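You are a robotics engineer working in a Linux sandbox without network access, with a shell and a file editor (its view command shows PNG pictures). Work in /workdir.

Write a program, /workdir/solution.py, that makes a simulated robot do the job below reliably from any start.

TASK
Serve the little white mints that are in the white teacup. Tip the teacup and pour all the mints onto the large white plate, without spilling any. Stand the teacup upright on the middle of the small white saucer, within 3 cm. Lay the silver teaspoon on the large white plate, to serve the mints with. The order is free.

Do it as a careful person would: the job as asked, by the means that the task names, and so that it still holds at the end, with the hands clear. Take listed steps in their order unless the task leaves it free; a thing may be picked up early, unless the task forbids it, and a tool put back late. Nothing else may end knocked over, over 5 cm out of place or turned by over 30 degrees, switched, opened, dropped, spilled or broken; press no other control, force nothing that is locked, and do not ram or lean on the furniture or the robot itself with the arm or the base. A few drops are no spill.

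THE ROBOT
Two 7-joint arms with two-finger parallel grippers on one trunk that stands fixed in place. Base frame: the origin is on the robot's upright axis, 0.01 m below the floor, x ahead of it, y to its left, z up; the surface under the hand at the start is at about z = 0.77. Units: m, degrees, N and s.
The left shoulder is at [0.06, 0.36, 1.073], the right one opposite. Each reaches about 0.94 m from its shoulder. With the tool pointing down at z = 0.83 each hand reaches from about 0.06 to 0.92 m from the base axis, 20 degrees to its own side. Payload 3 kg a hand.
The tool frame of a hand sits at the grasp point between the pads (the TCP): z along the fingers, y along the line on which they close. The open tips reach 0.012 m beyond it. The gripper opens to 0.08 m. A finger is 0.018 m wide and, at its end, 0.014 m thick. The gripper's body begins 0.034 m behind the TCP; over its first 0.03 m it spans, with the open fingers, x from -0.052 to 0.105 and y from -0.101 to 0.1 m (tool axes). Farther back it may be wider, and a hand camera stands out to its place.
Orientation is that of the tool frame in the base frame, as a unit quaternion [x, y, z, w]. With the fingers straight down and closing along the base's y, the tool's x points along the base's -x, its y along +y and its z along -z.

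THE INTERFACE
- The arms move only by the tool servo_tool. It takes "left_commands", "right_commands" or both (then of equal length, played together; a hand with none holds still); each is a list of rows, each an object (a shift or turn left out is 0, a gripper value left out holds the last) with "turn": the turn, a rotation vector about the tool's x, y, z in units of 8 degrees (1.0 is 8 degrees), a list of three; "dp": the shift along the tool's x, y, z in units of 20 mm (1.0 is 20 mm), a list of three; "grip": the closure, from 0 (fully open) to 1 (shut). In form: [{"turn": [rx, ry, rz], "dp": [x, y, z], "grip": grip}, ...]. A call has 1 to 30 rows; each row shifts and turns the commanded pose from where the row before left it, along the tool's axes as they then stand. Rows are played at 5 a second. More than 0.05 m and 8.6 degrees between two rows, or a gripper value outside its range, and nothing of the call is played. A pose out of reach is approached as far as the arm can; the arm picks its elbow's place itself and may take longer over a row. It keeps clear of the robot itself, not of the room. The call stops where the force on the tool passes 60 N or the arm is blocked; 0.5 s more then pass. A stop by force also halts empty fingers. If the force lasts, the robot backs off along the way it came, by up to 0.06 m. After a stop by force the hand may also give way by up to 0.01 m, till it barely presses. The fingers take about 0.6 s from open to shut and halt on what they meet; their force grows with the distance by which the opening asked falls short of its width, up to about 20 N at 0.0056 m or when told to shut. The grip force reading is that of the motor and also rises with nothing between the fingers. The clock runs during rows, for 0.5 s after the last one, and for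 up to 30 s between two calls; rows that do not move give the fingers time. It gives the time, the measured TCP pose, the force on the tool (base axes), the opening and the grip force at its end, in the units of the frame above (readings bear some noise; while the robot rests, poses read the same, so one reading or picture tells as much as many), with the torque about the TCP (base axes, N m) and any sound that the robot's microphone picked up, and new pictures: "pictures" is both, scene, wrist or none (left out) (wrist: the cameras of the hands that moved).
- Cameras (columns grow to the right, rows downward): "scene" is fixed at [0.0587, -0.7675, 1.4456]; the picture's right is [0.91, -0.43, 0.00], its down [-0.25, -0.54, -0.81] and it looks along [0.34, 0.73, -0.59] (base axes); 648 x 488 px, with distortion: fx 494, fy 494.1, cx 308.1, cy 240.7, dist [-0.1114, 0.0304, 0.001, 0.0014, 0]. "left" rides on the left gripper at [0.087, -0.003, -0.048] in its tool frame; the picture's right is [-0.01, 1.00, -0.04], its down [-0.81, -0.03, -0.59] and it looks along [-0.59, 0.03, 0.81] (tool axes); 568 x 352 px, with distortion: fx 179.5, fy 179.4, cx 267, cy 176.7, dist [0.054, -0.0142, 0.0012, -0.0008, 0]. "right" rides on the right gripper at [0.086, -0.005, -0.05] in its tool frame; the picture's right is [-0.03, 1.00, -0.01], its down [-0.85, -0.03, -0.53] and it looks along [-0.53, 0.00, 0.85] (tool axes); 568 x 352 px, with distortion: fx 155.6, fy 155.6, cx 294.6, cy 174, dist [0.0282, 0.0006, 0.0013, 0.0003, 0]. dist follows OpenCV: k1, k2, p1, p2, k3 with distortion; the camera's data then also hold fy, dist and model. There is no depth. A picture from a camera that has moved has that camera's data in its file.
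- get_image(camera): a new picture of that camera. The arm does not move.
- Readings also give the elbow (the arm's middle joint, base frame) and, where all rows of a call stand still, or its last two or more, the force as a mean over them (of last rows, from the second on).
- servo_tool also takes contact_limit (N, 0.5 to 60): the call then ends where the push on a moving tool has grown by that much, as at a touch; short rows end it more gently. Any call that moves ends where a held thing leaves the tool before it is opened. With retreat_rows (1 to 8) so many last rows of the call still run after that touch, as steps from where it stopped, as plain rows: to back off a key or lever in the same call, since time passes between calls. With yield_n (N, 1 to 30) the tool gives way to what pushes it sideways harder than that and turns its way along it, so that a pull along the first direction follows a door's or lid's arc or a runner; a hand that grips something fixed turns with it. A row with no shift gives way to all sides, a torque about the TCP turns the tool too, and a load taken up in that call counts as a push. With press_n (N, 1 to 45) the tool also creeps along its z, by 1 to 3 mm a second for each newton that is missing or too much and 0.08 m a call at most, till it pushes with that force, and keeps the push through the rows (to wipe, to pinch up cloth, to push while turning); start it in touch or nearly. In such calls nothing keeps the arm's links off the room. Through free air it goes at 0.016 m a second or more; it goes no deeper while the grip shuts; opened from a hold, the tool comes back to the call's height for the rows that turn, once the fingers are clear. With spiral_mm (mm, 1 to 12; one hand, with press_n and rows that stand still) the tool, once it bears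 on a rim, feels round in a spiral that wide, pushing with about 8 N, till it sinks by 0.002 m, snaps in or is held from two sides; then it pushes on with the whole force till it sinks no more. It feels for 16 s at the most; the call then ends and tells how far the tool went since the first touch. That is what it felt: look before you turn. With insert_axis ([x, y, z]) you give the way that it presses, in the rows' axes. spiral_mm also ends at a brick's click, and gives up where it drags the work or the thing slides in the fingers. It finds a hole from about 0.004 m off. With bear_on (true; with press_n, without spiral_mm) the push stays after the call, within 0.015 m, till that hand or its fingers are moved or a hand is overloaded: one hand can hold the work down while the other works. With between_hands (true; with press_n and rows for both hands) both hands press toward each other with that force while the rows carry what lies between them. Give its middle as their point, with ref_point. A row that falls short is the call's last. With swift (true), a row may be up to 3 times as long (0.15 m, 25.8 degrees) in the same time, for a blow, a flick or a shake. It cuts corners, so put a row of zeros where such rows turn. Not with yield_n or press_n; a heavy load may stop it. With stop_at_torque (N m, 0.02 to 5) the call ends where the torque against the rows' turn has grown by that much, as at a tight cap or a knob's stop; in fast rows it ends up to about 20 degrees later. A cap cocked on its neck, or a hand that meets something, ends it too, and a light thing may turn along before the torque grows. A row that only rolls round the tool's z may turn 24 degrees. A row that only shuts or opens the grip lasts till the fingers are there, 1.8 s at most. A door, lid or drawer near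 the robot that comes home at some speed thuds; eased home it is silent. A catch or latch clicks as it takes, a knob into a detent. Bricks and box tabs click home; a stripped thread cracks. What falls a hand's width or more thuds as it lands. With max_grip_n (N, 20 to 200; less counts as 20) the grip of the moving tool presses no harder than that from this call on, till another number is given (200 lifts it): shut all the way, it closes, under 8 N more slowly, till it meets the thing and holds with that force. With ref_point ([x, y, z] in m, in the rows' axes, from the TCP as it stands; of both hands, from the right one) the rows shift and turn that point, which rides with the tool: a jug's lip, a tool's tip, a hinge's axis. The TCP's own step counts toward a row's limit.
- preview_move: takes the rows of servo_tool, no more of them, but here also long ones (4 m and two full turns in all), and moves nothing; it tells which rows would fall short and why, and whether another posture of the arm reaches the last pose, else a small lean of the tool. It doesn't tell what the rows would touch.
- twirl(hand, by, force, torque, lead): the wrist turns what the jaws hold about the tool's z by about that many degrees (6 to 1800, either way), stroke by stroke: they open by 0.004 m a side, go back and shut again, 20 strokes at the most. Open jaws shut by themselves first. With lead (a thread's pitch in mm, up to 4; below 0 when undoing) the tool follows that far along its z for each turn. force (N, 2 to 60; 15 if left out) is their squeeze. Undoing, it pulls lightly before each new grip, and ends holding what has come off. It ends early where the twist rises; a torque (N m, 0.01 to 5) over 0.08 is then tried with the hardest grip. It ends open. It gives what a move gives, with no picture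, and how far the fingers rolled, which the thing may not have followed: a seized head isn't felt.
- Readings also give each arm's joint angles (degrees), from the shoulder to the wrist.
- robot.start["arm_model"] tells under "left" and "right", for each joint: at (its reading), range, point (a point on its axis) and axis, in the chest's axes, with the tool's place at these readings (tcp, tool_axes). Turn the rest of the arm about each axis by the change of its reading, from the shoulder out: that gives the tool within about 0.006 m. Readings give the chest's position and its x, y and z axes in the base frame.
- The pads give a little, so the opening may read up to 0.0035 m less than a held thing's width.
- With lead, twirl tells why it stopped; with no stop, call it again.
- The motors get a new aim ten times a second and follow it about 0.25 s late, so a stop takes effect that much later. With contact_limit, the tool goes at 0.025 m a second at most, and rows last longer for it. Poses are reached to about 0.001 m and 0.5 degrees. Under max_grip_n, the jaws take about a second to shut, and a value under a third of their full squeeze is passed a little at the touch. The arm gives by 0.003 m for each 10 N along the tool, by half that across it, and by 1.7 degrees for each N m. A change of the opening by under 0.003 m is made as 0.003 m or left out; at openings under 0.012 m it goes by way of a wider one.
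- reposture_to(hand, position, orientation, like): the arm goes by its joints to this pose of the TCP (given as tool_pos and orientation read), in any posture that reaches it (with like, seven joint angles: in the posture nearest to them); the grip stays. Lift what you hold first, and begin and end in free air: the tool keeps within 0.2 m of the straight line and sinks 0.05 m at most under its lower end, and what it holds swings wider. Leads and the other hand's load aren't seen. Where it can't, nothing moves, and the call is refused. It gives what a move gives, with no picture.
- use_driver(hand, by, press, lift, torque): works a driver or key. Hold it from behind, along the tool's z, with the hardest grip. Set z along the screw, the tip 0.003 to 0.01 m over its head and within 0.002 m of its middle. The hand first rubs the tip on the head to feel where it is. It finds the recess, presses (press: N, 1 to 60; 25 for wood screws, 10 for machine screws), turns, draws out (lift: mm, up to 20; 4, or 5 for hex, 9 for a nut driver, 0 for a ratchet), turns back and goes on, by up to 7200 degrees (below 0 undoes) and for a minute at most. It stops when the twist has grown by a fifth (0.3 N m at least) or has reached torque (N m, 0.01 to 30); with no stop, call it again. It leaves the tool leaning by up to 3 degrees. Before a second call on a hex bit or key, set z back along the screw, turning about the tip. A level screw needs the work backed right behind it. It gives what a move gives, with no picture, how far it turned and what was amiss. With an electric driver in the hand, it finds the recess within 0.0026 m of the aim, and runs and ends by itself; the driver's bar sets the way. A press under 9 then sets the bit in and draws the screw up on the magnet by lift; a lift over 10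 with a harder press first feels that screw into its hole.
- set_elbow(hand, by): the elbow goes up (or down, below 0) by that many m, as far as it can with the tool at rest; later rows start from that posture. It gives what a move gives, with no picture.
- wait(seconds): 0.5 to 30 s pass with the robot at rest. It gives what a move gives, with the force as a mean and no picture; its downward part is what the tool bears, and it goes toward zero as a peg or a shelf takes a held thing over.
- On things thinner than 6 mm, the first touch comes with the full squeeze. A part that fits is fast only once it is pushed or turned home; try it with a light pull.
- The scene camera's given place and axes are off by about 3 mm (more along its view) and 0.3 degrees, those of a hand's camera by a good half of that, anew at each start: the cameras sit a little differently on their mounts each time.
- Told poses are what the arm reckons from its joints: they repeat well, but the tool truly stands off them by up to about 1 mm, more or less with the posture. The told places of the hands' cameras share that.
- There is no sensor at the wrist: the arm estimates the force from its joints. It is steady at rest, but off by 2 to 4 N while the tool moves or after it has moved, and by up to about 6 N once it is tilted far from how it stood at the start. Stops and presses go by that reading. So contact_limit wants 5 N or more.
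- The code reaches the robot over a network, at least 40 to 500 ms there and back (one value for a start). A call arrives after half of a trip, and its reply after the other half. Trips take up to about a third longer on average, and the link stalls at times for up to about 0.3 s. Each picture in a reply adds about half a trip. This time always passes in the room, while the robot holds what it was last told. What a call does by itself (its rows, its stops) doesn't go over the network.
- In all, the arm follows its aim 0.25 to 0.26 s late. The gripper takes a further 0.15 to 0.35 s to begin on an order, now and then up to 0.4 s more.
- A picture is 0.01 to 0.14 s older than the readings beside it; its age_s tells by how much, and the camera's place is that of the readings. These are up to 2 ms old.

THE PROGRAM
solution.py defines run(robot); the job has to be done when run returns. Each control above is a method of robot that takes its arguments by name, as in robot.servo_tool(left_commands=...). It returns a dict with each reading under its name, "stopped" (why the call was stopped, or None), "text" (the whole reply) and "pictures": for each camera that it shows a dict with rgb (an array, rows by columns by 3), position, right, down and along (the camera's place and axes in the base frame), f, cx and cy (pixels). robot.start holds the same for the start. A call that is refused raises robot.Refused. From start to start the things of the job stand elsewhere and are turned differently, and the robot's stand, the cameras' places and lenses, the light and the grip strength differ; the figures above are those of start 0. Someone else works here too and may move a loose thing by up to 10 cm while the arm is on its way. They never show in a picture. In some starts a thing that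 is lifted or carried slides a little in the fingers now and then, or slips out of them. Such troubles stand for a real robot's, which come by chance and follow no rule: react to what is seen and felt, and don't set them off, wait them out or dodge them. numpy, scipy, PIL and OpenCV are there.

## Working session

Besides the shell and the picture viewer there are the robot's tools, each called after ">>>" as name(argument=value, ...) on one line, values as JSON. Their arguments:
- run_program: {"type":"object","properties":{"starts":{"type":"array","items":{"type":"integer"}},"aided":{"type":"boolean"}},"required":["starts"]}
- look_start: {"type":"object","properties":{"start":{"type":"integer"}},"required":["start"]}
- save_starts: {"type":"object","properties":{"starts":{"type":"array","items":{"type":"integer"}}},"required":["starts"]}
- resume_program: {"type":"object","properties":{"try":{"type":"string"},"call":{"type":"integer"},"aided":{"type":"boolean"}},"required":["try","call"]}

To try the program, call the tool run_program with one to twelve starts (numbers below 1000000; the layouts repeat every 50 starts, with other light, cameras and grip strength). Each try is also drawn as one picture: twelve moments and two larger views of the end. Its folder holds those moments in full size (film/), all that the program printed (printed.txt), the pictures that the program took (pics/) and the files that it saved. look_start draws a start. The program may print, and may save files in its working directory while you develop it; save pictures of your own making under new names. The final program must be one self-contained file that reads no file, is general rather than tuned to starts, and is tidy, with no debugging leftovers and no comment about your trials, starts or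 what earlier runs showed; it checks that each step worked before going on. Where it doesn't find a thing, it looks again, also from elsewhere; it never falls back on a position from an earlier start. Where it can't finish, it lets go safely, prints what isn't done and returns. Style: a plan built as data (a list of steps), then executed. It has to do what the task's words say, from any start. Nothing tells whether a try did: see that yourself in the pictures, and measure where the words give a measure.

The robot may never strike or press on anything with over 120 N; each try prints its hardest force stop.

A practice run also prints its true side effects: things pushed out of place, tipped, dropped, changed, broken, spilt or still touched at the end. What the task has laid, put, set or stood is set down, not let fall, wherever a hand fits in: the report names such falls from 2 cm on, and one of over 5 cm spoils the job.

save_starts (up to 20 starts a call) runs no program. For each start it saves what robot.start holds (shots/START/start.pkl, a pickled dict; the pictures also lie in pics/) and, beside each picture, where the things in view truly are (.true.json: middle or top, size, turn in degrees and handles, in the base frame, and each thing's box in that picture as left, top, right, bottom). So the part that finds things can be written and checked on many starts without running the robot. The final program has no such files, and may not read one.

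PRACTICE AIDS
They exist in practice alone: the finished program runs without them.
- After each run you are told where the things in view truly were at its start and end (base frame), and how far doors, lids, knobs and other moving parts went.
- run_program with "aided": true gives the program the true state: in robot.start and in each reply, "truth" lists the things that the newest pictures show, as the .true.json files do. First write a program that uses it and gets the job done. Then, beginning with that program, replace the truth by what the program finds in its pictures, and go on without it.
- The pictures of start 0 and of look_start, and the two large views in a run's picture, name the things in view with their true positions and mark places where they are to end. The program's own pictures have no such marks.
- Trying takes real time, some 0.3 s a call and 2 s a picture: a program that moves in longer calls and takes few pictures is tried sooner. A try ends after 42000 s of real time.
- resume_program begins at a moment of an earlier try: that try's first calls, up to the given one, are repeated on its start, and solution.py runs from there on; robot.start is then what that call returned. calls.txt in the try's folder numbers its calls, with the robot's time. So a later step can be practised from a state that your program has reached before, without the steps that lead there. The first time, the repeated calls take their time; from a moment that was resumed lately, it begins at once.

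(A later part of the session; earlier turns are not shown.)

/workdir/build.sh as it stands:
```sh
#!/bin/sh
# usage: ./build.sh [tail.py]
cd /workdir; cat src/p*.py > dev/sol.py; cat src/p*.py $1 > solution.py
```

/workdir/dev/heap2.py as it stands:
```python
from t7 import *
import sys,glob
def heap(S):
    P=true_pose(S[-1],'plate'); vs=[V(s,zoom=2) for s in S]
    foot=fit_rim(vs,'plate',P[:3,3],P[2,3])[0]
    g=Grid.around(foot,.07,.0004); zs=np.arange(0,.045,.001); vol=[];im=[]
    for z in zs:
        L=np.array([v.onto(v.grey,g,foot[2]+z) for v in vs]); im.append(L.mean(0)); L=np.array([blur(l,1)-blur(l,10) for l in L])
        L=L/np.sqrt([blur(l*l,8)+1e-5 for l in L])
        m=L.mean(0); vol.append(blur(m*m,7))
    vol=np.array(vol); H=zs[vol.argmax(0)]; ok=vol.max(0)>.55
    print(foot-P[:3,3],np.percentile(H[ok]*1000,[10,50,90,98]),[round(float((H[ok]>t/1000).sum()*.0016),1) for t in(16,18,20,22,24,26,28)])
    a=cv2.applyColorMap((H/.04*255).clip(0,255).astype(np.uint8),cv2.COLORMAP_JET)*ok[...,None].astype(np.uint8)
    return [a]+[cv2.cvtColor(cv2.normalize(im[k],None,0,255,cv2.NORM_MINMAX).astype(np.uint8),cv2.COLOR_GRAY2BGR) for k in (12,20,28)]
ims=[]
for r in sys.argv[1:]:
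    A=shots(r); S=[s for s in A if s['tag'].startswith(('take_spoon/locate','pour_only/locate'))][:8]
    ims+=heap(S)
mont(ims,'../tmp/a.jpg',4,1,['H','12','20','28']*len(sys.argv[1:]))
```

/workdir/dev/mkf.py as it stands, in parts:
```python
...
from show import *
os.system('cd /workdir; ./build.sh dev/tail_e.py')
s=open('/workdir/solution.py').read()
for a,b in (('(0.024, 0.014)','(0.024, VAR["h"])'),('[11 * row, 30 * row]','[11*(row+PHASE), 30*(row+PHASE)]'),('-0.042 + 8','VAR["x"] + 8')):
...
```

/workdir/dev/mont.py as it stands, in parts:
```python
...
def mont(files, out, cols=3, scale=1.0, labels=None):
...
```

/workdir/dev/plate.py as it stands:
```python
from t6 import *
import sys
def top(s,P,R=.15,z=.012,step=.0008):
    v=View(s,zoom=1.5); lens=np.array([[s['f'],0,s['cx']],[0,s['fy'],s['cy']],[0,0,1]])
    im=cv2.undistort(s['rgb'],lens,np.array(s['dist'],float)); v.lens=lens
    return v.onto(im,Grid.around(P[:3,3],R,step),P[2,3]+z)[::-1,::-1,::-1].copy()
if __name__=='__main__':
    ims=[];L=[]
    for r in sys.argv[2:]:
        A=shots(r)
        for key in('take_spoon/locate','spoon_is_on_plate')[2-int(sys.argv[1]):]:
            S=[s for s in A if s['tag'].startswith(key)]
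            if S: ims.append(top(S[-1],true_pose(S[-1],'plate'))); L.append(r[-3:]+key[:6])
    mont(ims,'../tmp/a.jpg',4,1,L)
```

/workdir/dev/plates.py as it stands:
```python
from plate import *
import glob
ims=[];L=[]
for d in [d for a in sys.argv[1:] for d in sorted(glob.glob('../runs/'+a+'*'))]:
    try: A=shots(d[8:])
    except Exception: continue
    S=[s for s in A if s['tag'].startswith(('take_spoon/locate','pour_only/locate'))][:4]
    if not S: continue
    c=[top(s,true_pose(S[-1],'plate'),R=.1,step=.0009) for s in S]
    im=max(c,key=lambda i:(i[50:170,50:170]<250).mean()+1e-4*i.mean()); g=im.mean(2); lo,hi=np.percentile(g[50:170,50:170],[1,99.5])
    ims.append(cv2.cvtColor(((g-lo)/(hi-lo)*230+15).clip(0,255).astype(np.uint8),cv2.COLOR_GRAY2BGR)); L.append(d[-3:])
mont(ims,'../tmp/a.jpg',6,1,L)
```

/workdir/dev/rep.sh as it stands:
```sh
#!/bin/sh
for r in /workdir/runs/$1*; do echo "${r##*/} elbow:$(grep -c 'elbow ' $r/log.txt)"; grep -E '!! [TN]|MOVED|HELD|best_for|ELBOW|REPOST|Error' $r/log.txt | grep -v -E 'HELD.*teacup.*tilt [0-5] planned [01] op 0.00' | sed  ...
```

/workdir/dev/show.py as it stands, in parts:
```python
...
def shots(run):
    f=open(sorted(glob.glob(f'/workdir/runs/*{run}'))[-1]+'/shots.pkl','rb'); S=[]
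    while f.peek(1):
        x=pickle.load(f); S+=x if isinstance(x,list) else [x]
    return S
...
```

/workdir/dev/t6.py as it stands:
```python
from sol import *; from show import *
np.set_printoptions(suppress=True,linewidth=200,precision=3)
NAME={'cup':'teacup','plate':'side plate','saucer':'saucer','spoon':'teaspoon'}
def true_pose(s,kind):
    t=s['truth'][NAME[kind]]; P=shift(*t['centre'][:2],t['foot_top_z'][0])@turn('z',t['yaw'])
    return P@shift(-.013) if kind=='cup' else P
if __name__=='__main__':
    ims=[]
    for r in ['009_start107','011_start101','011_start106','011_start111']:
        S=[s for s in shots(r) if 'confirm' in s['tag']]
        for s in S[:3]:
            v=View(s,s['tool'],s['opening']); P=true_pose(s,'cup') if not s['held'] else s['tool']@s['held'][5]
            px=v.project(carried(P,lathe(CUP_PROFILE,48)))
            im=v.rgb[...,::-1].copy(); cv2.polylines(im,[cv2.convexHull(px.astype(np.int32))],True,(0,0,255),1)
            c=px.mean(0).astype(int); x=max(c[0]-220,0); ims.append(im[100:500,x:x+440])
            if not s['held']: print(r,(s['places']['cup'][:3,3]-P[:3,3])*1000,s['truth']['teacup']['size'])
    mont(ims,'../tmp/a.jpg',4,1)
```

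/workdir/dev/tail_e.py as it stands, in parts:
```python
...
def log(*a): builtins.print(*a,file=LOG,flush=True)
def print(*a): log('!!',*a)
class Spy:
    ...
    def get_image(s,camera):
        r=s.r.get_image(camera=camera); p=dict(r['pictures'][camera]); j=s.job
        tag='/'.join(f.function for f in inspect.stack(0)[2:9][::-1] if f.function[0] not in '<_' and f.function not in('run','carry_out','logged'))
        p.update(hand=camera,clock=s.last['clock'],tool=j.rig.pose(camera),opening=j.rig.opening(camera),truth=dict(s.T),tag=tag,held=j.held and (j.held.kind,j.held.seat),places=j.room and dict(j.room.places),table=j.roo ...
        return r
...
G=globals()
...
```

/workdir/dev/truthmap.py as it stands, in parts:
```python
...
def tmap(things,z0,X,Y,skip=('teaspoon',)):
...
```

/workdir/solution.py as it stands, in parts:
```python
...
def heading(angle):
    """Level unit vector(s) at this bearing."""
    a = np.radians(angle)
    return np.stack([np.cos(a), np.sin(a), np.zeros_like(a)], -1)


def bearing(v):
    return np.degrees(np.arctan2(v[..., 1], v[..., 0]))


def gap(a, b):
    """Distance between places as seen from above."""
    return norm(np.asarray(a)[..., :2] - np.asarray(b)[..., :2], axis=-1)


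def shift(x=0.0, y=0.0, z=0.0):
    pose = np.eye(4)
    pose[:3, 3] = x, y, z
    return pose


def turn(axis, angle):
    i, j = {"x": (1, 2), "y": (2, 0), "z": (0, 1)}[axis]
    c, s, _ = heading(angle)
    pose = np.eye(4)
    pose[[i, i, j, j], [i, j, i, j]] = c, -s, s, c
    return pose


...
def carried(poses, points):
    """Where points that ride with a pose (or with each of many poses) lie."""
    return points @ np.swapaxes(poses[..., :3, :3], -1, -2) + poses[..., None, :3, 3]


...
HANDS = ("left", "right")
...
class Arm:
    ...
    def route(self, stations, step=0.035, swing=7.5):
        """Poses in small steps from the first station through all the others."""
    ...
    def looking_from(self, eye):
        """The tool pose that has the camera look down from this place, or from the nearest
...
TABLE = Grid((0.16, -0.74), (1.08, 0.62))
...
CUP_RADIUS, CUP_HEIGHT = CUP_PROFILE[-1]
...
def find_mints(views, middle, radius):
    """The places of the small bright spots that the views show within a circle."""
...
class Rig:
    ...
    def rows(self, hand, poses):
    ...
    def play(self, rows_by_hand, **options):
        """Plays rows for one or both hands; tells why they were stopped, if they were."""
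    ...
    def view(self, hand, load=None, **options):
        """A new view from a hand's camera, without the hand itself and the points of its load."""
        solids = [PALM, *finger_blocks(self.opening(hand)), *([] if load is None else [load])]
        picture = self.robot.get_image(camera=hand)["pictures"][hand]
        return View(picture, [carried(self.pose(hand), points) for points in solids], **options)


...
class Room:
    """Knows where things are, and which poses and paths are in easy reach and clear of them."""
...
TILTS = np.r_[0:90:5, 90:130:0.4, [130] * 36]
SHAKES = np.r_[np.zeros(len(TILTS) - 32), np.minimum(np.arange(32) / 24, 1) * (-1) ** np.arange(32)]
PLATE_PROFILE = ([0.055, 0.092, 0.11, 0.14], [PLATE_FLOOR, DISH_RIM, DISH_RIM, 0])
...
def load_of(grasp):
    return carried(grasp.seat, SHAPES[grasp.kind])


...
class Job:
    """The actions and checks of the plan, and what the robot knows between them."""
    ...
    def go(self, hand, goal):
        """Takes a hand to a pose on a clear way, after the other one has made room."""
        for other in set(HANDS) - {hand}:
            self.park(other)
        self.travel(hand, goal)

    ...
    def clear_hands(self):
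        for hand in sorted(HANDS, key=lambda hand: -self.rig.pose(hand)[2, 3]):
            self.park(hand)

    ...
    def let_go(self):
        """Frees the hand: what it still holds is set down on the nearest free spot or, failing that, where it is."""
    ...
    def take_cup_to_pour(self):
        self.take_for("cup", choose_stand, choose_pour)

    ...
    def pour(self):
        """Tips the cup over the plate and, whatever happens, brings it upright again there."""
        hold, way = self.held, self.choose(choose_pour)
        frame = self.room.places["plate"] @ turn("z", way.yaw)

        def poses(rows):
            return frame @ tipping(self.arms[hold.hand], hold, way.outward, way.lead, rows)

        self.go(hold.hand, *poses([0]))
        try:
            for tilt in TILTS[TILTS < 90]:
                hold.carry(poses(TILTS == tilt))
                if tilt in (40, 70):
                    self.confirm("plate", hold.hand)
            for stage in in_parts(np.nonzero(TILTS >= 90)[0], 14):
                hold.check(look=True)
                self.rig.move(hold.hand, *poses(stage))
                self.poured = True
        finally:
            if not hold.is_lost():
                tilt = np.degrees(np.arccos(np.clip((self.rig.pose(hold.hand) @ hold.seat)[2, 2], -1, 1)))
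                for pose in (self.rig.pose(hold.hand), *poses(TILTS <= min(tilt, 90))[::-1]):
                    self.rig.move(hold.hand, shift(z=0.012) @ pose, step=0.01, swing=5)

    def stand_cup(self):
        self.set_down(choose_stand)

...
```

View /workdir/tmp/a.jpg

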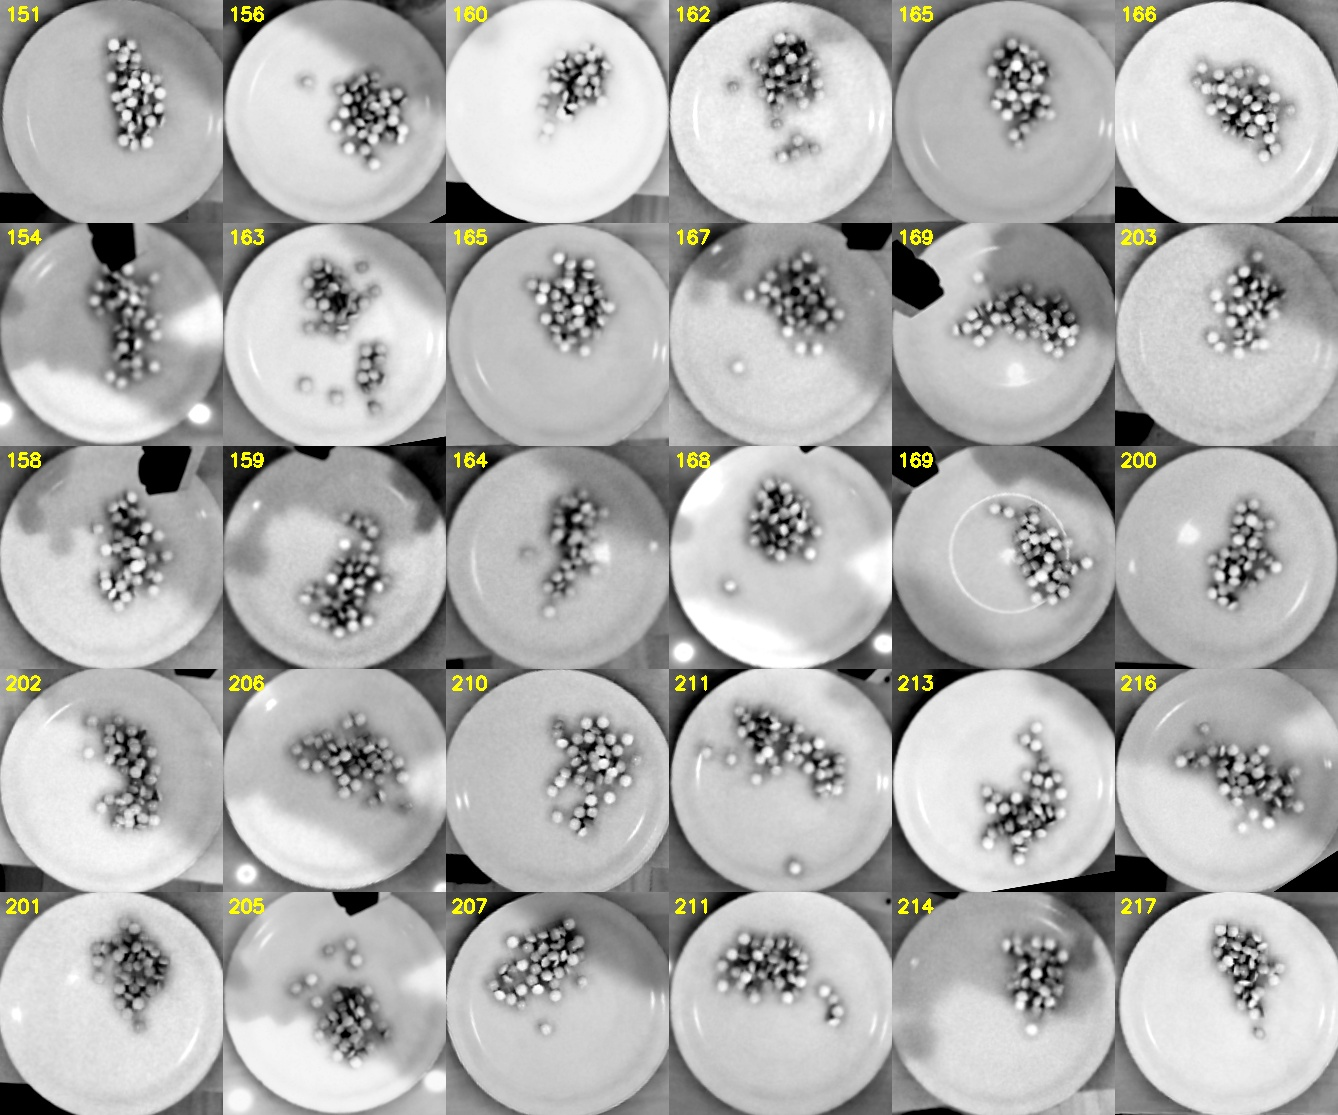

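```bash
cd /workdir; cat dev/tail_g.py | head -50; cat dev/t5.py | head -30; cat dev/ed.py
```

```text
def run(robot):
    job=Job(robot); rig=job.rig; h='left'; arm=rig.arms[h]; f=open('log.txt','w')
    def truth():
        t=[t for t in rig.readings['truth'] if t['name']=='teaspoon']; return t[0]
    job.survey(); del SPOON_PARTS['bowl']
    for k in range(4):
        try:
            job.locate('spoon'); g=best_of(spoon_grasps(job.room,arm)); print('extract',round(g.score,2),round(inv(g.seat)[0,3],3),Rotation.from_matrix((inv(job.room.places['spoon'])@g.pose@DOWN)[:3,:3]).as_euler('ZXY',True).round(),file=f)
            try: job.take(g)
            except Trouble as e:
                if 'awry' not in str(e): raise
                print(e,file=f)
            job.set_down(choose_aside); break
        except Trouble as e: print(e,file=f); job.let_go()
    spot=job.room.places['spoon'][:3,3]
    rig.view(h); rig.lift(h,.005); z0=job.room.table; ok=lambda P:job.room.comfort(arm,P,.08,ignore=('spoon',))
    def attempt(x,skew,mode):
        t=truth(); S=shift(*t['centre'][:2],z0)@turn('z',t['yaw']); opts=[]; more=np.sign(skew)*20*(mode=='over')
        for facing in(0,180):
            pinch=shift(x,0,.008)@turn('z',facing)@DOWN@shift(z=-.007); P=S@shift(x)@turn('z',skew+more)@shift(-x)@pinch; opts.append((ok(P)-angle_between(P,rig.pose(h))/900,P,pinch))
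        _,P,pinch=max(opts,key=lambda o:o[0]); job.room.places.pop('spoon',0)
        rig.grip(h,.066)
        if angle_between(P,rig.pose(h))>100: job.go(h,shift(z=.04)@P)
        rig.move(h,shift(z=.04)@P,shift(z=.008)@P)
        try: rig.touch_down(h,P,.011)
        except Trouble as e: print('down',e,file=f)
        if mode=='over':
            rig.play({h:[{'grip':1-w/.08} for w in np.linspace(.05,.0125,9)]+[{},{}]}); rig.move(h,shift(z=.001)@rig.pose(h)@turn('z',more),swing=4)
        if mode in('steps','twice'):
            rig.play({h:[{'grip':1-w/.08} for w in np.arange(.05,.0119,-.0031)]})
        rig.grip(h,0); seq=[rig.opening(h)]
        for k in range(3*(mode=='twice')):
            rig.grip(h,max(.0135,rig.opening(h)+.006)); rig.grip(h,0); seq.append(rig.opening(h))
            if rig.opening(h)>.003: break
        o=[rig.opening(h)]; c0=rig.readings['clock']; e0=truth()
        home=max((shift(*spot[:2],z0)@turn('z',a)@pinch for a in range(0,360,10)),key=lambda P:ok(P)-abs(arm.posture(P)[0][6]+45)/300)
        try:
            rig.lift(h,.02); o.append(rig.opening(h)); A=shift(z=.02)@home
            if o[-1]>.0005: rig.move(h,A,shift(z=.06)@A,shift(.03)@A@turn('z',20),shift(y=.03)@A@turn('z',-20),shift(z=.06)@A,A,step=.02,swing=5)
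        except Trouble as e: pass
        o.append(rig.opening(h)); print('S',x,skew,mode,[round(v*1000,1) for v in seq],e0['tilt'],round((e0['centre'][2]-z0)*1000),'lost after %.0f'%(rig.readings['clock']-c0) if o[-1]<.0006 else '',file=f); e=truth(); Q=rig.pose(h)@inv(pinch)
        try:
            if rig.opening(h)>.0005: rig.touch_down(h,home,.016)
        except Trouble as ex: print('   ',str(ex)[:60],rig.opening(h),file=f)
        rig.grip(h,rig.opening(h)+.018); rig.lift(h,.04,.02); n=truth()
        print('T',x,skew,mode,t['tilt'],*[round(v*1000,1) for v in(o[0],o[-1])],e['tilt'],round(wrap(e['yaw']-bearing(Q[:3,0]))),*((inv(Q)@[*e['centre'],1])[:3]*1000).round().astype(int),n['tilt'],file=f,flush=True)
    L=[(x,0,'steps') for x in(.012,.004,-.004,-.016,-.03,-.04)]
    L+=[(x,s,'twice') for x,s in[(.022,20),(.022,-35),(.018,25),(.018,-45),(.014,35),(.014,-20),(.008,20),(.008,-40),(.002,30),(-.004,-20),(-.004,40),(-.01,-50),(-.016,30),(-.016,-15),(-.03,-30),(-.03,15),(-.04,30)]]
    L+=[(x,s,'steps') for x,s in[(.022,10),(.025,-20),(.025,35),(.018,-20),(.018,35),(.018,-45)]]
    L=[L[i] for i in np.random.RandomState(int(z0*1e6)%1000).permutation(len(L))]
from sol import *; from data import *; from truthmap import *
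import sys,time,types
np.set_printoptions(suppress=True,linewidth=200,legacy='1.25',precision=2)
def setup(n):
    D=get(n); T=D['T']; z0=D['z0']
    rig=Rig(types.SimpleNamespace(start=pickle.load(open(f'../shots/{n%50}/start.pkl','rb'))))
    places={'plate':shift(*T['side plate']['centre'][:2],z0),'saucer':shift(*T['saucer']['centre'][:2],z0),'cup':shift(*D['cupxy'],z0)@turn('z',T['teacup']['yaw']),'spoon':shift(*T['teaspoon']['centre'][:2],z0)@turn('z',T['teaspoon']['yaw'])}
    H=tmap(D['things'],z0,TABLE.places[...,0],TABLE.places[...,1],('teaspoon','teacup','saucer','side plate'))
    return rig,Room(z0,places,H)
if __name__=='__main__':
  for n in ([int(a) for a in sys.argv[1:]] or range(20)):
    rig,room=setup(n); t0=time.time(); arm=rig.arms['right']
    G=list(cup_grasps(room,arm,True)); g=best_of(G); p=choose_pour(room,arm,g); s=choose_stand(room,arm,g); t1=time.time()
    out=[n,np.array([a.score for a in G]),'pour %.2f stand %.2f'%(p.score,s.score)]
    for a,b in((shift(z=.04)@g.pose,p.pose[0]),(shift(z=.02)@p.pose[0],shift(z=HOVER)@s.pose)):
        try:
            st=room.path(arm,a,b,load=load_of(g),ignore=('cup',)); out.append('rise %.2f det %.2f c%.2f'%(st[2][2,3]-a[2,3],gap(st[2][:3,3],(a+b)[:3,3]/2),room.comfort(arm,arm.route([a,*st]),load=load_of(g),ignore=('cup',)).min()))
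        except Trouble as e: out.append('NOWAY')
    t2=time.time()
    room.places['cup']=s.pose@g.seat
    mints=lathe([(.01,0),(.02,0),(.03,0)])+[.02,0,0]
    for h in HANDS:
        arm=rig.arms[h]; G=[g for g in spoon_grasps(room,arm) if g.score>0]
        out+=[h[0],' '.join('%.1f/%.1f'%(g.score,max(-.1,choose_lay(room,arm,g,mints).score)) for g in sorted(G,key=lambda g:-g.score)[:3])]
    print(*out,'t',round(t1-t0),round(t2-t1),round(time.time()-t2),flush=True)
def sub(f,a,b,cnt=1):
    f='/workdir/src/'+[x for x in sorted(__import__('os').listdir('/workdir/src')) if x.startswith(f)][0]
    s=open(f).read(); assert a in s,(f,a); open(f,'w').write(s.replace(a,b,cnt))
def between(f,a,b,new):
    f='/workdir/src/'+[x for x in sorted(__import__('os').listdir('/workdir/src')) if x.startswith(f)][0]
    s=open(f).read(); i=s.index(a); j=s.index(b,i) if b else len(s); open(f,'w').write(s[:i]+new+s[j:])
```

```bash
cd /workdir && cat dev/truthmap.py dev/data.py; ls dev
```

```text
import numpy as np
from scipy import ndimage as ndi
def tmap(things,z0,X,Y,skip=('teaspoon',)):
    H=np.zeros(X.shape)
    for t in things:
        n=t['name']
        if n in skip: continue
        a=np.radians(t['yaw']); u=(X-t['centre'][0])*np.cos(a)+(Y-t['centre'][1])*np.sin(a); v=-(X-t['centre'][0])*np.sin(a)+(Y-t['centre'][1])*np.cos(a)
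        L,W,_=t['size']; top=t['foot_top_z'][1]-z0; h=np.zeros(X.shape)
        if n in('mug','teacup','milk jug','kettle','water jug'):
            r=W/2; off=(L-W)/2 if n in('mug','teacup') else (L-W)/3
            h[(abs(v)<.006)&(u<L/2)&(u>-L/2)]=top*.86; h[np.hypot(u+off,v)<r]=top
        elif n=='teapot':
            h[(abs(v)<.008)&(abs(u)<L/2)]=top; h[np.hypot(u,v)<W/2]=top*.85
        elif n=='sugar bowl lid':
            r=np.hypot(u,v); h[r<.039]=(.08-.012*(r/.039)**2)[r<.039]; h[r<.009]=top
        elif n=='sugar bowl':
            r=np.hypot(u,v); h[r<.0445]=.045; h[r<.039]=top
        elif n=='wooden tray':
            h[(abs(u)<L/2)&(abs(v)<W/2)]=.04; h[(abs(u)<L/2)&(abs(u)>L/2-.012)&(abs(v)<W/2-.03)]=top
        elif 'book' in n or n in('tea tin','spray bottle') or (n=='lid' and L<.1): h[(abs(u)<L/2)&(abs(v)<W/2)]=top
        else: h[np.hypot(u,v)<L/2]=top
        H=np.maximum(H,h)
    return H
import pickle, numpy as np
def get(n):
    D=pickle.load(open(f'/workdir/data/{n}.pkl','rb')); T={}
    for k in('survey','cup','spoon'):
        for p in D[k]:
            for t in p['truth']:
                if 'centre' in t and 'foot_top_z' in t: T[(t['name'],tuple(t['centre']))]=t
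    D['things']=list(T.values()); D['T']={t['name']:t for t in T.values()}
    D['z0']=D['T']['teacup']['foot_top_z'][0]
    a=np.radians(D['T']['teacup']['yaw']); D['cupxy']=np.array(D['T']['teacup']['centre'][:2])-.013*np.array([np.cos(a),np.sin(a)])
    return D
NEW=[50,52,53,56,58,59,61,62,63,64,68,69]
def views(D,*keys):
    import sol
    out=[]
    for k in keys:
        for p in D[k]:
            t=p['tool']
            if isinstance(t,tuple): T=np.eye(4); T[:3,:3]=t[1]; T[:3,3]=t[0]; t=T
            out.append(sol.View(p,[sol.carried(t,b) for b in [sol.PALM,*sol.finger_blocks(p['opening'])]]))
    return out
cam.py
data.py
e1.py
e2.py
ed.py
exp_collect.py
exp_pour.py
feas.py
gtab.py
heap.py
heap2.py
kin.py
lib0.py
mkf.py
mont.py
plate.py
plates.py
rep.sh
show.py
sol.py
spy.py
t1.py
t10.py
t11.py
t12.py
t13.py
t14.py
t15.py
t16.py
t17.py
t18.py
t19.py
t2.py
t20.py
t21.py
t3.py
t4.py
t5.py
t6.py
t7.py
t8.py
t9.py
tail_a.py
tail_b.py
tail_c.py
tail_collect.py
tail_d.py
tail_e.py
tail_f0.py
tail_g.py
truthmap.py
vis.py
```

```bash
cd /workdir && cat > dev/tail_h0.py <<'E'

import os,types
def tipping(arm, grasp, outward, lead, rows=slice(None)):
    cup = grasp.seat @ turn("z", bearing(-grasp.seat[0]))
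    poses = []
    for row, tilt, shake in np.c_[np.arange(len(TILTS)), TILTS, SHAKES][rows]:
        sweep = np.interp(tilt, (90, 93), (0, 1))
        ahead, aside = sweep * np.sin(np.radians([VAR['wx'] * row, VAR['wy'] * row]))
        stand_off = lead * heading(outward)
        y = stand_off[1] / 10 + (0.038 - abs(stand_off[1]) / 15) * aside
        lip = np.array([-0.042 + 8 * y**2 + 0.011 * ahead + VAR['J']*shake, y, 0])
        pose = (shift(*lip + stand_off * np.interp(tilt, (40, 80), (1, 0))) @ turn("y", tilt)
                @ shift(-CUP_RADIUS, 0, -CUP_HEIGHT) @ inv(cup))
        rises = []
        for points, margin in ((load_of(grasp), np.interp(tilt, (40, 80), (0.024, 0.014))), (arm.body, 0.008)):
            points = carried(pose, points)
            rises.append((np.interp(gap(points, (0, 0)), *PLATE_PROFILE) + margin - points[:, 2]).max())
        poses.append(shift(z=max(rises)) @ pose)
    return np.array(poses)
def run(robot):
  try:
    G['VAR']=V=dict(J=.011,rate=.4,wx=11,wy=30)|VARIANTS[int.from_bytes(os.urandom(2),'big')%len(VARIANTS)]; log('VAR',V)
    n=round(40/V['rate']); G['TILTS']=np.r_[0:90:5,90+np.arange(n)*40/n,[130]*20]
    G['SHAKES']=np.r_[np.zeros(18),np.tile(np.r_[.5,np.ones(17),.5,0]*(-1)**np.arange(20),n//20+1)]
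    spy=Spy(robot); job=Job(spy); rig=job.rig; things={}
    def note(r):
        for t in r.get('truth') or []:
            if 'centre' in t and 'foot_top_z' in t: things[t['name'],t['name']=='mug' and round(t['centre'][1],1)]=t
    def room():
        T={k[0]:t for k,t in things.items()}; z0=T['side plate']['foot_top_z'][0]
        P={k:shift(*T[n]['centre'][:2],z0)@turn('z',T[n]['yaw']*(k in('cup','spoon')))@shift(-.013*(k=='cup')) for k,n in dict(plate='side plate',saucer='saucer',cup='teacup',spoon='teaspoon').items()}
        job.room=Room(z0,P,tmap(things.values(),z0,TABLE.places[...,0],TABLE.places[...,1],('teaspoon','teacup','saucer','side plate')))
    note(robot.start)
    for eyes in (((.5,.2),(.45,-.3)),((.64,.25),(.62,-.2))):
        rig.play({h:rig.rows(h,job.arms[h].route([rig.pose(h),job.arms[h].looking_from((*e,1.2))])) for h,e in zip(HANDS,eyes)},pictures='wrist'); note(rig.readings)
    job.surveys=1; real=job.locate; job.locate=lambda *a:None
    mv=rig.move
    def move(h,*st,**k):
        if len(st)<10: return mv(h,*st,**k)
        t=rig.readings['clock']; mv(h,*st,step=.049); p=dict(robot.get_image(camera='scene')['pictures']['scene']); p.update(tag='flow',truth=dict(spy.T)); pickle.dump(p,SHOTS); SHOTS.flush()
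    rig.move=move
    for k in range(4):
        try:
            room(); job.take_cup_to_pour(); job.pour(); job.stand_cup(); break
        except Trouble as e:
            print(e); job.let_go(); job.clear_hands(); note(robot.get_image(camera='scene'))
    def pour_only(): real('plate')
    pour_only()
    job.go('right',job.arms['right'].looking_from(job.room.places['cup'][:3,3]+[0,0,.25])); log('LEFT',len(find_mints([rig.view('right')],job.room.places['cup'][:3,3]+[0,0,.013],.022)))
  except Exception: log(traceback.format_exc()); builtins.print(traceback.format_exc()[-300:])
E
cat > dev/mkh.py <<'E'
import sys,os
os.system('cd /workdir; ./build.sh dev/tail_e.py')
s=open('/workdir/solution.py').read()
s=s.replace('TILTS >= 90)[0], 14)','TILTS >= 90)[0], 20)')
open('/workdir/solution.py','w').write(s+'\n'+open('/workdir/dev/truthmap.py').read()+'\nVARIANTS=%s\n'%sys.argv[1]+open('/workdir/dev/tail_h0.py').read())
E
python3 dev/mkh.py '[dict(J=.018)]' && python3 -c "import ast;ast.parse(open('solution.py').read())"
```

```text
(no output)
```

>>> run_program(starts=[205,168,160,201], aided=true)

```text
start 205: the program ran to its end; ended at 171 s after 108 calls; force stops 0; side effects: none; picture: runs/036_start205/film.png
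truly, at the start (base frame, m): teacup middle [0.393, 0.021, 0.797], turned 123.0 degrees; side plate middle [0.458, -0.211, 0.776], turned 74.0 degrees; saucer top [0.381, 0.187, 0.773], turned 169.0 degrees; teaspoon middle [0.623, 0.151, 0.774], turned -163.0 degrees; poetry book middle [0.768, -0.381, 0.799], turned 92.0 degrees; travel book middle [0.768, -0.381, 0.778], turned 105.0 degrees; saucer middle [0.381, 0.187, 0.776], turned 169.0 degrees; tumbler middle [0.569, 0.316, 0.812], turned 57.0 degrees; tea timer middle [0.749, 0.147, 0.825], turned 95.0 degrees
truly, at the end (base frame, m): teacup middle [0.374, 0.199, 0.804], turned 130.0 degrees; side plate middle [0.458, -0.211, 0.776], turned 74.0 degrees; saucer top [0.381, 0.186, 0.773], turned 169.0 degrees; teaspoon middle [0.623, 0.151, 0.774], turned -163.0 degrees; saucer middle [0.381, 0.186, 0.776], turned 169.0 degrees; tumbler middle [0.569, 0.316, 0.812], turned 57.0 degrees; water jug middle [0.537, 0.816, 0.871], turned 62.0 degrees; mug middle [0.632, 0.578, 0.814], turned -147.0 degrees; tea timer middle [0.749, 0.147, 0.825], turned 95.0 degrees
truly, parts that move: kettle lid turns from 0 (shut) to 82 (open) degrees: -0 at the start, -0 to -0 on the way, -0 at the end

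start 168: the program ran to its end; ended at 195 s after 114 calls; force stops 0; side effects: none; picture: runs/036_start168/film.png
truly, at the start (base frame, m): teacup middle [0.646, 0.056, 0.8], turned -169.0 degrees; side plate middle [0.408, -0.225, 0.779], turned -142.0 degrees; saucer top [0.439, 0.2, 0.775], turned 150.0 degrees; teaspoon middle [0.703, 0.215, 0.776], turned -101.0 degrees; saucer middle [0.439, 0.2, 0.779], turned 150.0 degrees; tumbler middle [0.606, 0.257, 0.815], turned 109.0 degrees; mug middle [0.623, 0.368, 0.817], turned -147.0 degrees; tea timer middle [0.75, 0.085, 0.827], turned 106.0 degrees; sugar bowl lid middle [0.801, 0.195, 0.845], turned 72.0 degrees; mug middle [0.611, 0.539, 0.817], turned 144.0 degrees; sugar bowl middle [0.801, 0.195, 0.802], turned 72.0 degrees
truly, at the end (base frame, m): teacup middle [0.445, 0.208, 0.806], turned 36.0 degrees; side plate middle [0.408, -0.225, 0.779], turned -142.0 degrees; saucer top [0.439, 0.2, 0.775], turned 150.0 degrees; teaspoon middle [0.703, 0.215, 0.776], turned -101.0 degrees; saucer middle [0.439, 0.2, 0.779], turned 150.0 degrees; tumbler middle [0.606, 0.257, 0.815], turned 109.0 degrees; mug middle [0.623, 0.368, 0.817], turned -147.0 degrees; water jug middle [0.595, 0.708, 0.874], turned 91.0 degrees; tea timer middle [0.75, 0.085, 0.827], turned 106.0 degrees; mug middle [0.611, 0.539, 0.817], turned 144.0 degrees; sugar bowl lid middle [0.801, 0.195, 0.845], turned 72.0 degrees; sugar bowl middle [0.801, 0.195, 0.802], turned 72.0 degrees
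truly, parts that move: kettle lid turns from 0 (shut) to 82 (open) degrees: -0 at the start, -0 to -0 on the way, -0 at the end

start 160: the program ran to its end; ended at 207 s after 118 calls; force stops 0; side effects: none; picture: runs/036_start160/film.png
truly, at the start (base frame, m): teacup middle [0.354, -0.172, 0.789], turned -152.0 degrees; side plate middle [0.323, -0.426, 0.768], turned -75.0 degrees; saucer top [0.402, 0.17, 0.764], turned -28.0 degrees; teaspoon middle [0.76, 0.159, 0.765], turned 77.0 degrees; tumbler middle [0.625, 0.118, 0.804], turned 81.0 degrees; tea timer middle [0.717, 0.032, 0.816], turned 111.0 degrees; saucer middle [0.402, 0.17, 0.768], turned -28.0 degrees; mug middle [0.656, 0.265, 0.805], turned -142.0 degrees
truly, at the end (base frame, m): teacup middle [0.401, 0.162, 0.795], turned -89.0 degrees; side plate middle [0.323, -0.426, 0.768], turned -75.0 degrees; saucer top [0.402, 0.17, 0.764], turned -28.0 degrees; teaspoon middle [0.76, 0.159, 0.765], turned 77.0 degrees; saucer middle [0.402, 0.17, 0.768], turned -28.0 degrees; tumbler middle [0.625, 0.118, 0.804], turned 81.0 degrees; mug middle [0.656, 0.265, 0.805], turned -142.0 degrees; tea timer middle [0.717, 0.032, 0.816], turned 111.0 degrees; water jug middle [0.63, 0.635, 0.863], turned 143.0 degrees
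truly, parts that move: kettle lid turns from 0 (shut) to 82 (open) degrees: -0 at the start, -0 to -0 on the way, -0 at the end

start 201: the program ran to its end; ended at 193 s after 115 calls; force stops 0; side effects: none; picture: runs/036_start201/film.png
truly, at the start (base frame, m): teacup middle [0.611, 0.007, 0.787], turned -100.0 degrees; side plate middle [0.348, -0.337, 0.766], turned -80.0 degrees; saucer top [0.394, 0.302, 0.763], turned 159.0 degrees; teaspoon middle [0.753, 0.254, 0.763], turned 95.0 degrees; tumbler middle [0.596, 0.21, 0.802], turned 40.0 degrees; poetry book middle [0.628, -0.364, 0.789], turned 137.0 degrees; travel book middle [0.628, -0.364, 0.768], turned 150.0 degrees; mug middle [0.641, 0.327, 0.804], turned -105.0 degrees; tea timer middle [0.769, 0.12, 0.814], turned 86.0 degrees; saucer middle [0.394, 0.302, 0.766], turned 159.0 degrees; sugar bowl lid middle [0.89, 0.18, 0.832], turned 54.0 degrees; sugar bowl middle [0.89, 0.18, 0.789], turned 54.0 degrees; mug middle [0.627, 0.535, 0.804], turned 125.0 degrees
truly, at the end (base frame, m): teacup middle [0.404, 0.295, 0.794], turned -52.0 degrees; side plate middle [0.348, -0.337, 0.766], turned -80.0 degrees; saucer top [0.394, 0.302, 0.763], turned 159.0 degrees; teaspoon middle [0.753, 0.254, 0.763], turned 95.0 degrees; saucer middle [0.394, 0.302, 0.766], turned 159.0 degrees; tumbler middle [0.596, 0.21, 0.802], turned 40.0 degrees; mug middle [0.641, 0.327, 0.804], turned -105.0 degrees; water jug middle [0.616, 0.755, 0.861], turned 164.0 degrees; mug middle [0.627, 0.535, 0.804], turned 125.0 degrees; tea timer middle [0.769, 0.12, 0.814], turned 86.0 degrees
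```

```bash
cd /workdir/dev && ./rep.sh 036 | grep -v best_for; grep -h LEFT ../runs/036*/log.txt; grep -E ' r 20 ' ../runs/036_start205/log.txt | cut -c1-90 | sed -n 3,9p; python3 plates.py 036; cp ../tmp/a.jpg ../tmp/b.jpg; cat > flow.py <<'E'
from plate import *
import glob
ims=[];L=[]
for d in [d for a in sys.argv[1:] for d in sorted(glob.glob('../runs/'+a+'*'))]:
    S=[s for s in shots(d[8:]) if s['tag']=='flow']
    for i,s in enumerate(S): ims.append(top(s,true_pose(s,'plate'),R=.1,step=.0011)); L.append(d[-3:]+' %d'%i)
mont(ims,'../tmp/a.jpg',len(S),1,L)
E
python3 flow.py 036
```

```text
036_start160 elbow:2
036_start168 elbow:2
 HELD 100.1 teacup [-6. -2. -4.] tilt 121 planned 130 op 0.0037
 HELD 105.9 teacup [-2. 2. -1.] tilt 131 planned 130 op 0.0037
 HELD 157.7 teacup [-6. 4. -3.] tilt 0 planned 0 op 0.0218
036_start201 elbow:1
036_start205 elbow:0
 HELD 139.9 teacup [ 0. -3. -4.] tilt 0 planned 0 op 0.0228
LEFT 0
LEFT 0
LEFT 1
LEFT 0
   72.1 r 20 [ 0.479 -0.245  0.839] F [-1.9, -2.6, -1.9] op 0.0048 q [ 32  27   0 124 -42 
   77.4 r 20 [ 0.536 -0.249  0.848] F [-1.2, -2.8, -2.1] op 0.0048 q [ 34  36  -4 111 -45 
   82.8 r 20 [ 0.479 -0.233  0.832] F [-2.5, -2.0, -1.3] op 0.0048 q [ 38  38  -2 114 -44 
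   88.2 r 20 [ 0.48  -0.238  0.831] F [-2.5, -2.6, -1.9] op 0.0048 q [ 41  43  -4 111 -45 
   93.6 r 20 [ 0.537 -0.227  0.848] F [-3.1, -0.9, -2.5] op 0.0048 q [ 42  52  -6  96 -48 
   98.9 r 20 [ 0.48  -0.22   0.845] F [-3.1, -1.4, -1.3] op 0.0048 q [ 44  47  -4 105 -45 
  146.3 r 20 [0.413 0.047 0.929] F [0.5, -0.1, 1.6] op 0.0228 q [ 37  10  11 130  11  40 -
```

View /workdir/tmp/b.jpg

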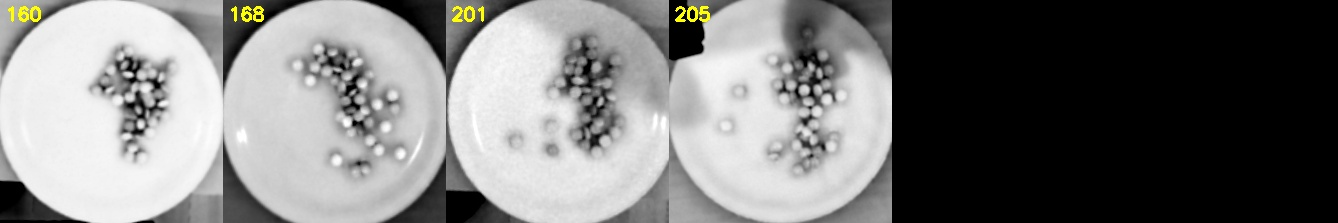

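View /workdir/tmp/a.jpg

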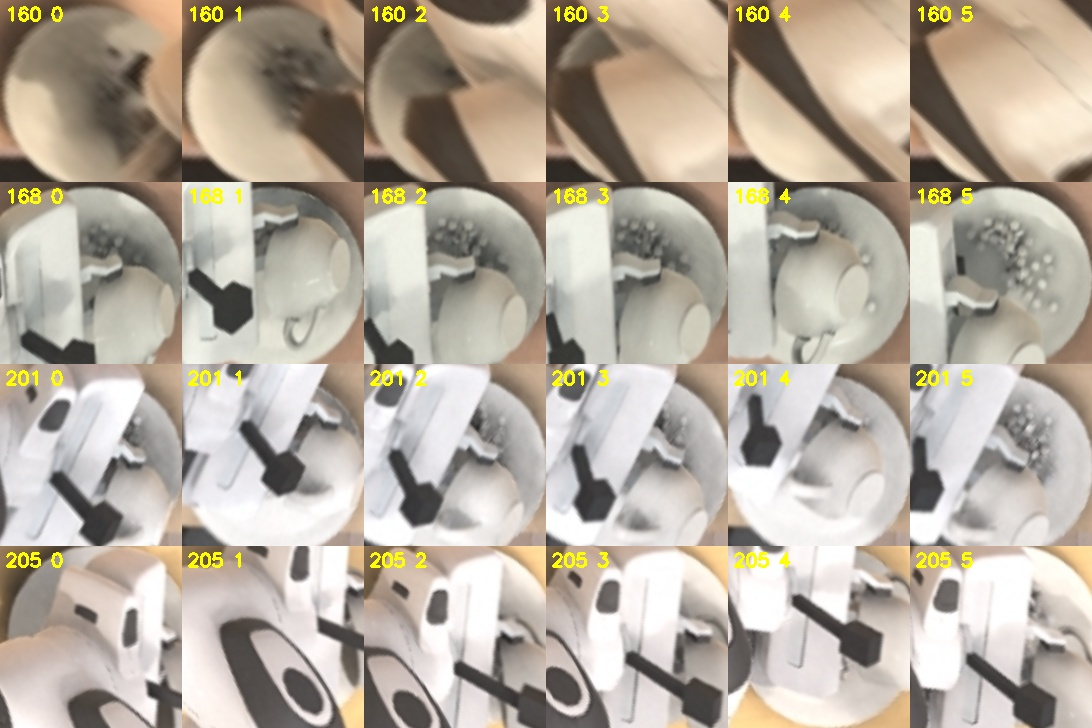

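```bash
cd /workdir && python3 - <<'E'
f='dev/tail_h0.py'; s=open(f).read()
s=s.replace("""n=round(40/V['rate']); G['TILTS']=np.r_[0:90:5,90+np.arange(n)*40/n,[130]*20]
    G['SHAKES']=np.r_[np.zeros(18),np.tile(np.r_[.5,np.ones(17),.5,0]*(-1)**np.arange(20),n//20+1)]""",
"""G['TILTS']=np.r_[0:85:5,85:110:.25,110:130:.5]
    G['SHAKES']=np.r_[np.zeros(17),np.tile(np.r_[.5,np.ones(17),.5,0]*(-1)**np.arange(20),7)]""")
s=s.replace("(90, 93)","(85, 87)").replace("VAR['J']*shake","VAR['J']*shake*sweep")
s=s.replace("[0,0,.013],.022)))\n","[0,0,.013],.022))); job.clear_hands()\n")
open(f,'w').write(s)
f='dev/mkh.py'; s=open(f).read()
s=s.replace("'TILTS >= 90)[0], 20)')","'TILTS >= 85)[0], 20)').replace('TILTS < 90','TILTS < 85').replace('min(tilt, 90)','min(tilt, 85)')")
open(f,'w').write(s)
E
python3 dev/mkh.py '[dict(J=.011)]' && python3 -c "import ast;ast.parse(open('solution.py').read())"
```

```text
(no output)
```

>>> run_program(starts=[205,168,160,201], aided=true)

```text
start 205: the program ran to its end; ended at 441 s after 225 calls; force stops 0; side effects: none; picture: runs/037_start205/film.png
truly, at the start (base frame, m): teacup middle [0.393, 0.021, 0.797], turned 123.0 degrees; side plate middle [0.458, -0.211, 0.776], turned 74.0 degrees; saucer top [0.381, 0.187, 0.773], turned 169.0 degrees; teaspoon middle [0.623, 0.151, 0.774], turned -163.0 degrees; poetry book middle [0.768, -0.381, 0.799], turned 92.0 degrees; travel book middle [0.768, -0.381, 0.778], turned 105.0 degrees; saucer middle [0.381, 0.187, 0.776], turned 169.0 degrees; tumbler middle [0.569, 0.316, 0.812], turned 57.0 degrees; tea timer middle [0.749, 0.147, 0.825], turned 95.0 degrees
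truly, at the end (base frame, m): teacup middle [0.373, 0.199, 0.804], turned 120.0 degrees; side plate middle [0.458, -0.211, 0.776], turned 74.0 degrees; teaspoon middle [0.623, 0.151, 0.774], turned -163.0 degrees; water jug middle [0.537, 0.816, 0.871], turned 62.0 degrees; mug middle [0.632, 0.578, 0.814], turned -147.0 degrees
truly, parts that move: kettle lid turns from 0 (shut) to 82 (open) degrees: -0 at the start, -0 to -0 on the way, -0 at the end

start 168: the program ran to its end; ended at 92 s after 57 calls; force stops 0; side effects: teacup is still touched; picture: runs/037_start168/film.png
truly, at the start (base frame, m): teacup middle [0.646, 0.056, 0.8], turned -169.0 degrees; side plate middle [0.408, -0.225, 0.779], turned -142.0 degrees; saucer top [0.439, 0.2, 0.775], turned 150.0 degrees; teaspoon middle [0.703, 0.215, 0.776], turned -101.0 degrees; saucer middle [0.439, 0.2, 0.779], turned 150.0 degrees; tumbler middle [0.606, 0.257, 0.815], turned 109.0 degrees; mug middle [0.623, 0.368, 0.817], turned -147.0 degrees; tea timer middle [0.75, 0.085, 0.827], turned 106.0 degrees; sugar bowl lid middle [0.801, 0.195, 0.845], turned 72.0 degrees; mug middle [0.611, 0.539, 0.817], turned 144.0 degrees; sugar bowl middle [0.801, 0.195, 0.802], turned 72.0 degrees
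truly, at the end (base frame, m): teacup middle [0.453, -0.34, 0.853], turned -129.0 degrees; side plate middle [0.408, -0.225, 0.779], turned -142.0 degrees; saucer top [0.439, 0.2, 0.775], turned 150.0 degrees; teaspoon middle [0.703, 0.215, 0.776], turned -101.0 degrees; poetry book middle [0.666, -0.426, 0.801], turned 65.0 degrees; travel book middle [0.666, -0.426, 0.781], turned 78.0 degrees; water jug middle [0.595, 0.708, 0.874], turned 91.0 degrees; napkin middle [0.69, -0.662, 0.771], its own corners [[0.802, -0.752, 0.77], [0.802, -0.745, 0.771], [0.795, -0.748, 0.772], [0.792, -0.751, 0.773]], 26% lying open; mug middle [0.611, 0.539, 0.817], turned 144.0 degrees
truly, parts that move: kettle lid turns from 0 (shut) to 82 (open) degrees: -0 at the start, -0 to -0 on the way, -0 at the end
ommands' in k]
             ~~~~~~~~~~~~~~^^^^^
           ~~~~~~~~~~~~^^
Refused: row 1 steps farther than a row can; nothing moved

start 160: the program ran to its end; ended at 236 s after 123 calls; force stops 0; side effects: none; picture: runs/037_start160/film.png
truly, at the start (base frame, m): teacup middle [0.354, -0.172, 0.789], turned -152.0 degrees; side plate middle [0.323, -0.426, 0.768], turned -75.0 degrees; saucer top [0.402, 0.17, 0.764], turned -28.0 degrees; teaspoon middle [0.76, 0.159, 0.765], turned 77.0 degrees; tumbler middle [0.625, 0.118, 0.804], turned 81.0 degrees; tea timer middle [0.717, 0.032, 0.816], turned 111.0 degrees; saucer middle [0.402, 0.17, 0.768], turned -28.0 degrees; mug middle [0.656, 0.265, 0.805], turned -142.0 degrees
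truly, at the end (base frame, m): teacup middle [0.399, 0.162, 0.795], turned -109.0 degrees; side plate middle [0.323, -0.426, 0.768], turned -75.0 degrees; saucer top [0.402, 0.17, 0.764], turned -28.0 degrees; teaspoon middle [0.76, 0.159, 0.765], turned 77.0 degrees; water jug middle [0.63, 0.635, 0.863], turned 143.0 degrees; poetry book middle [0.637, -0.526, 0.79], turned 91.0 degrees
truly, parts that move: kettle lid turns from 0 (shut) to 82 (open) degrees: -0 at the start, -0 to -0 on the way, -0 at the end

start 201: the program ran to its end; ended at 216 s after 116 calls; force stops 0; side effects: none; picture: runs/037_start201/film.png
truly, at the start (base frame, m): teacup middle [0.611, 0.007, 0.787], turned -100.0 degrees; side plate middle [0.348, -0.337, 0.766], turned -80.0 degrees; saucer top [0.394, 0.302, 0.763], turned 159.0 degrees; teaspoon middle [0.753, 0.254, 0.763], turned 95.0 degrees; tumbler middle [0.596, 0.21, 0.802], turned 40.0 degrees; poetry book middle [0.628, -0.364, 0.789], turned 137.0 degrees; travel book middle [0.628, -0.364, 0.768], turned 150.0 degrees; mug middle [0.641, 0.327, 0.804], turned -105.0 degrees; tea timer middle [0.769, 0.12, 0.814], turned 86.0 degrees; saucer middle [0.394, 0.302, 0.766], turned 159.0 degrees; sugar bowl lid middle [0.89, 0.18, 0.832], turned 54.0 degrees; sugar bowl middle [0.89, 0.18, 0.789], turned 54.0 degrees; mug middle [0.627, 0.535, 0.804], turned 125.0 degrees
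truly, at the end (base frame, m): teacup middle [0.402, 0.294, 0.794], turned -60.0 degrees; side plate middle [0.348, -0.337, 0.766], turned -80.0 degrees; teaspoon middle [0.753, 0.254, 0.763], turned 95.0 degrees; water jug middle [0.616, 0.755, 0.861], turned 164.0 degrees; mug middle [0.627, 0.535, 0.804], turned 125.0 degrees
```

```bash
cd /workdir/dev && ./rep.sh 037 | grep -v best_for; grep -h LEFT ../runs/037*/log.txt; python3 plates.py 037; cp ../tmp/a.jpg ../tmp/b.jpg; python3 flow.py 037
```

```text
037_start160 elbow:1
037_start168 elbow:1
037_start201 elbow:0
037_start205 elbow:0
 HELD 58.1 teacup [ 2. -0. 6.] tilt 6 planned 1 op 0.0045
 HELD 68.6 teacup [ 3. -0. 3.] tilt 0 planned 0 op 0.0224
 HELD 142.8 teacup [ 9. 12. -17.] tilt 32 planned 0 op 0.0139
 HELD 152.8 teacup [2. 2. 1.] tilt 6 planned 1 op 0.0037
 HELD 161.8 teacup [ 0. 4. -1.] tilt 46 planned 50 op 0.0035
 HELD 168.2 teacup [2. 1. 3.] tilt 75 planned 73 op 0.0035
 HELD 202.4 teacup [2. 0. 2.] tilt 5 planned 6 op 0.003
 HELD 204.0 teacup [ 1. -1. -1.] tilt 0 planned 6 op 0.021
LEFT 0
LEFT 1
LEFT 0
```

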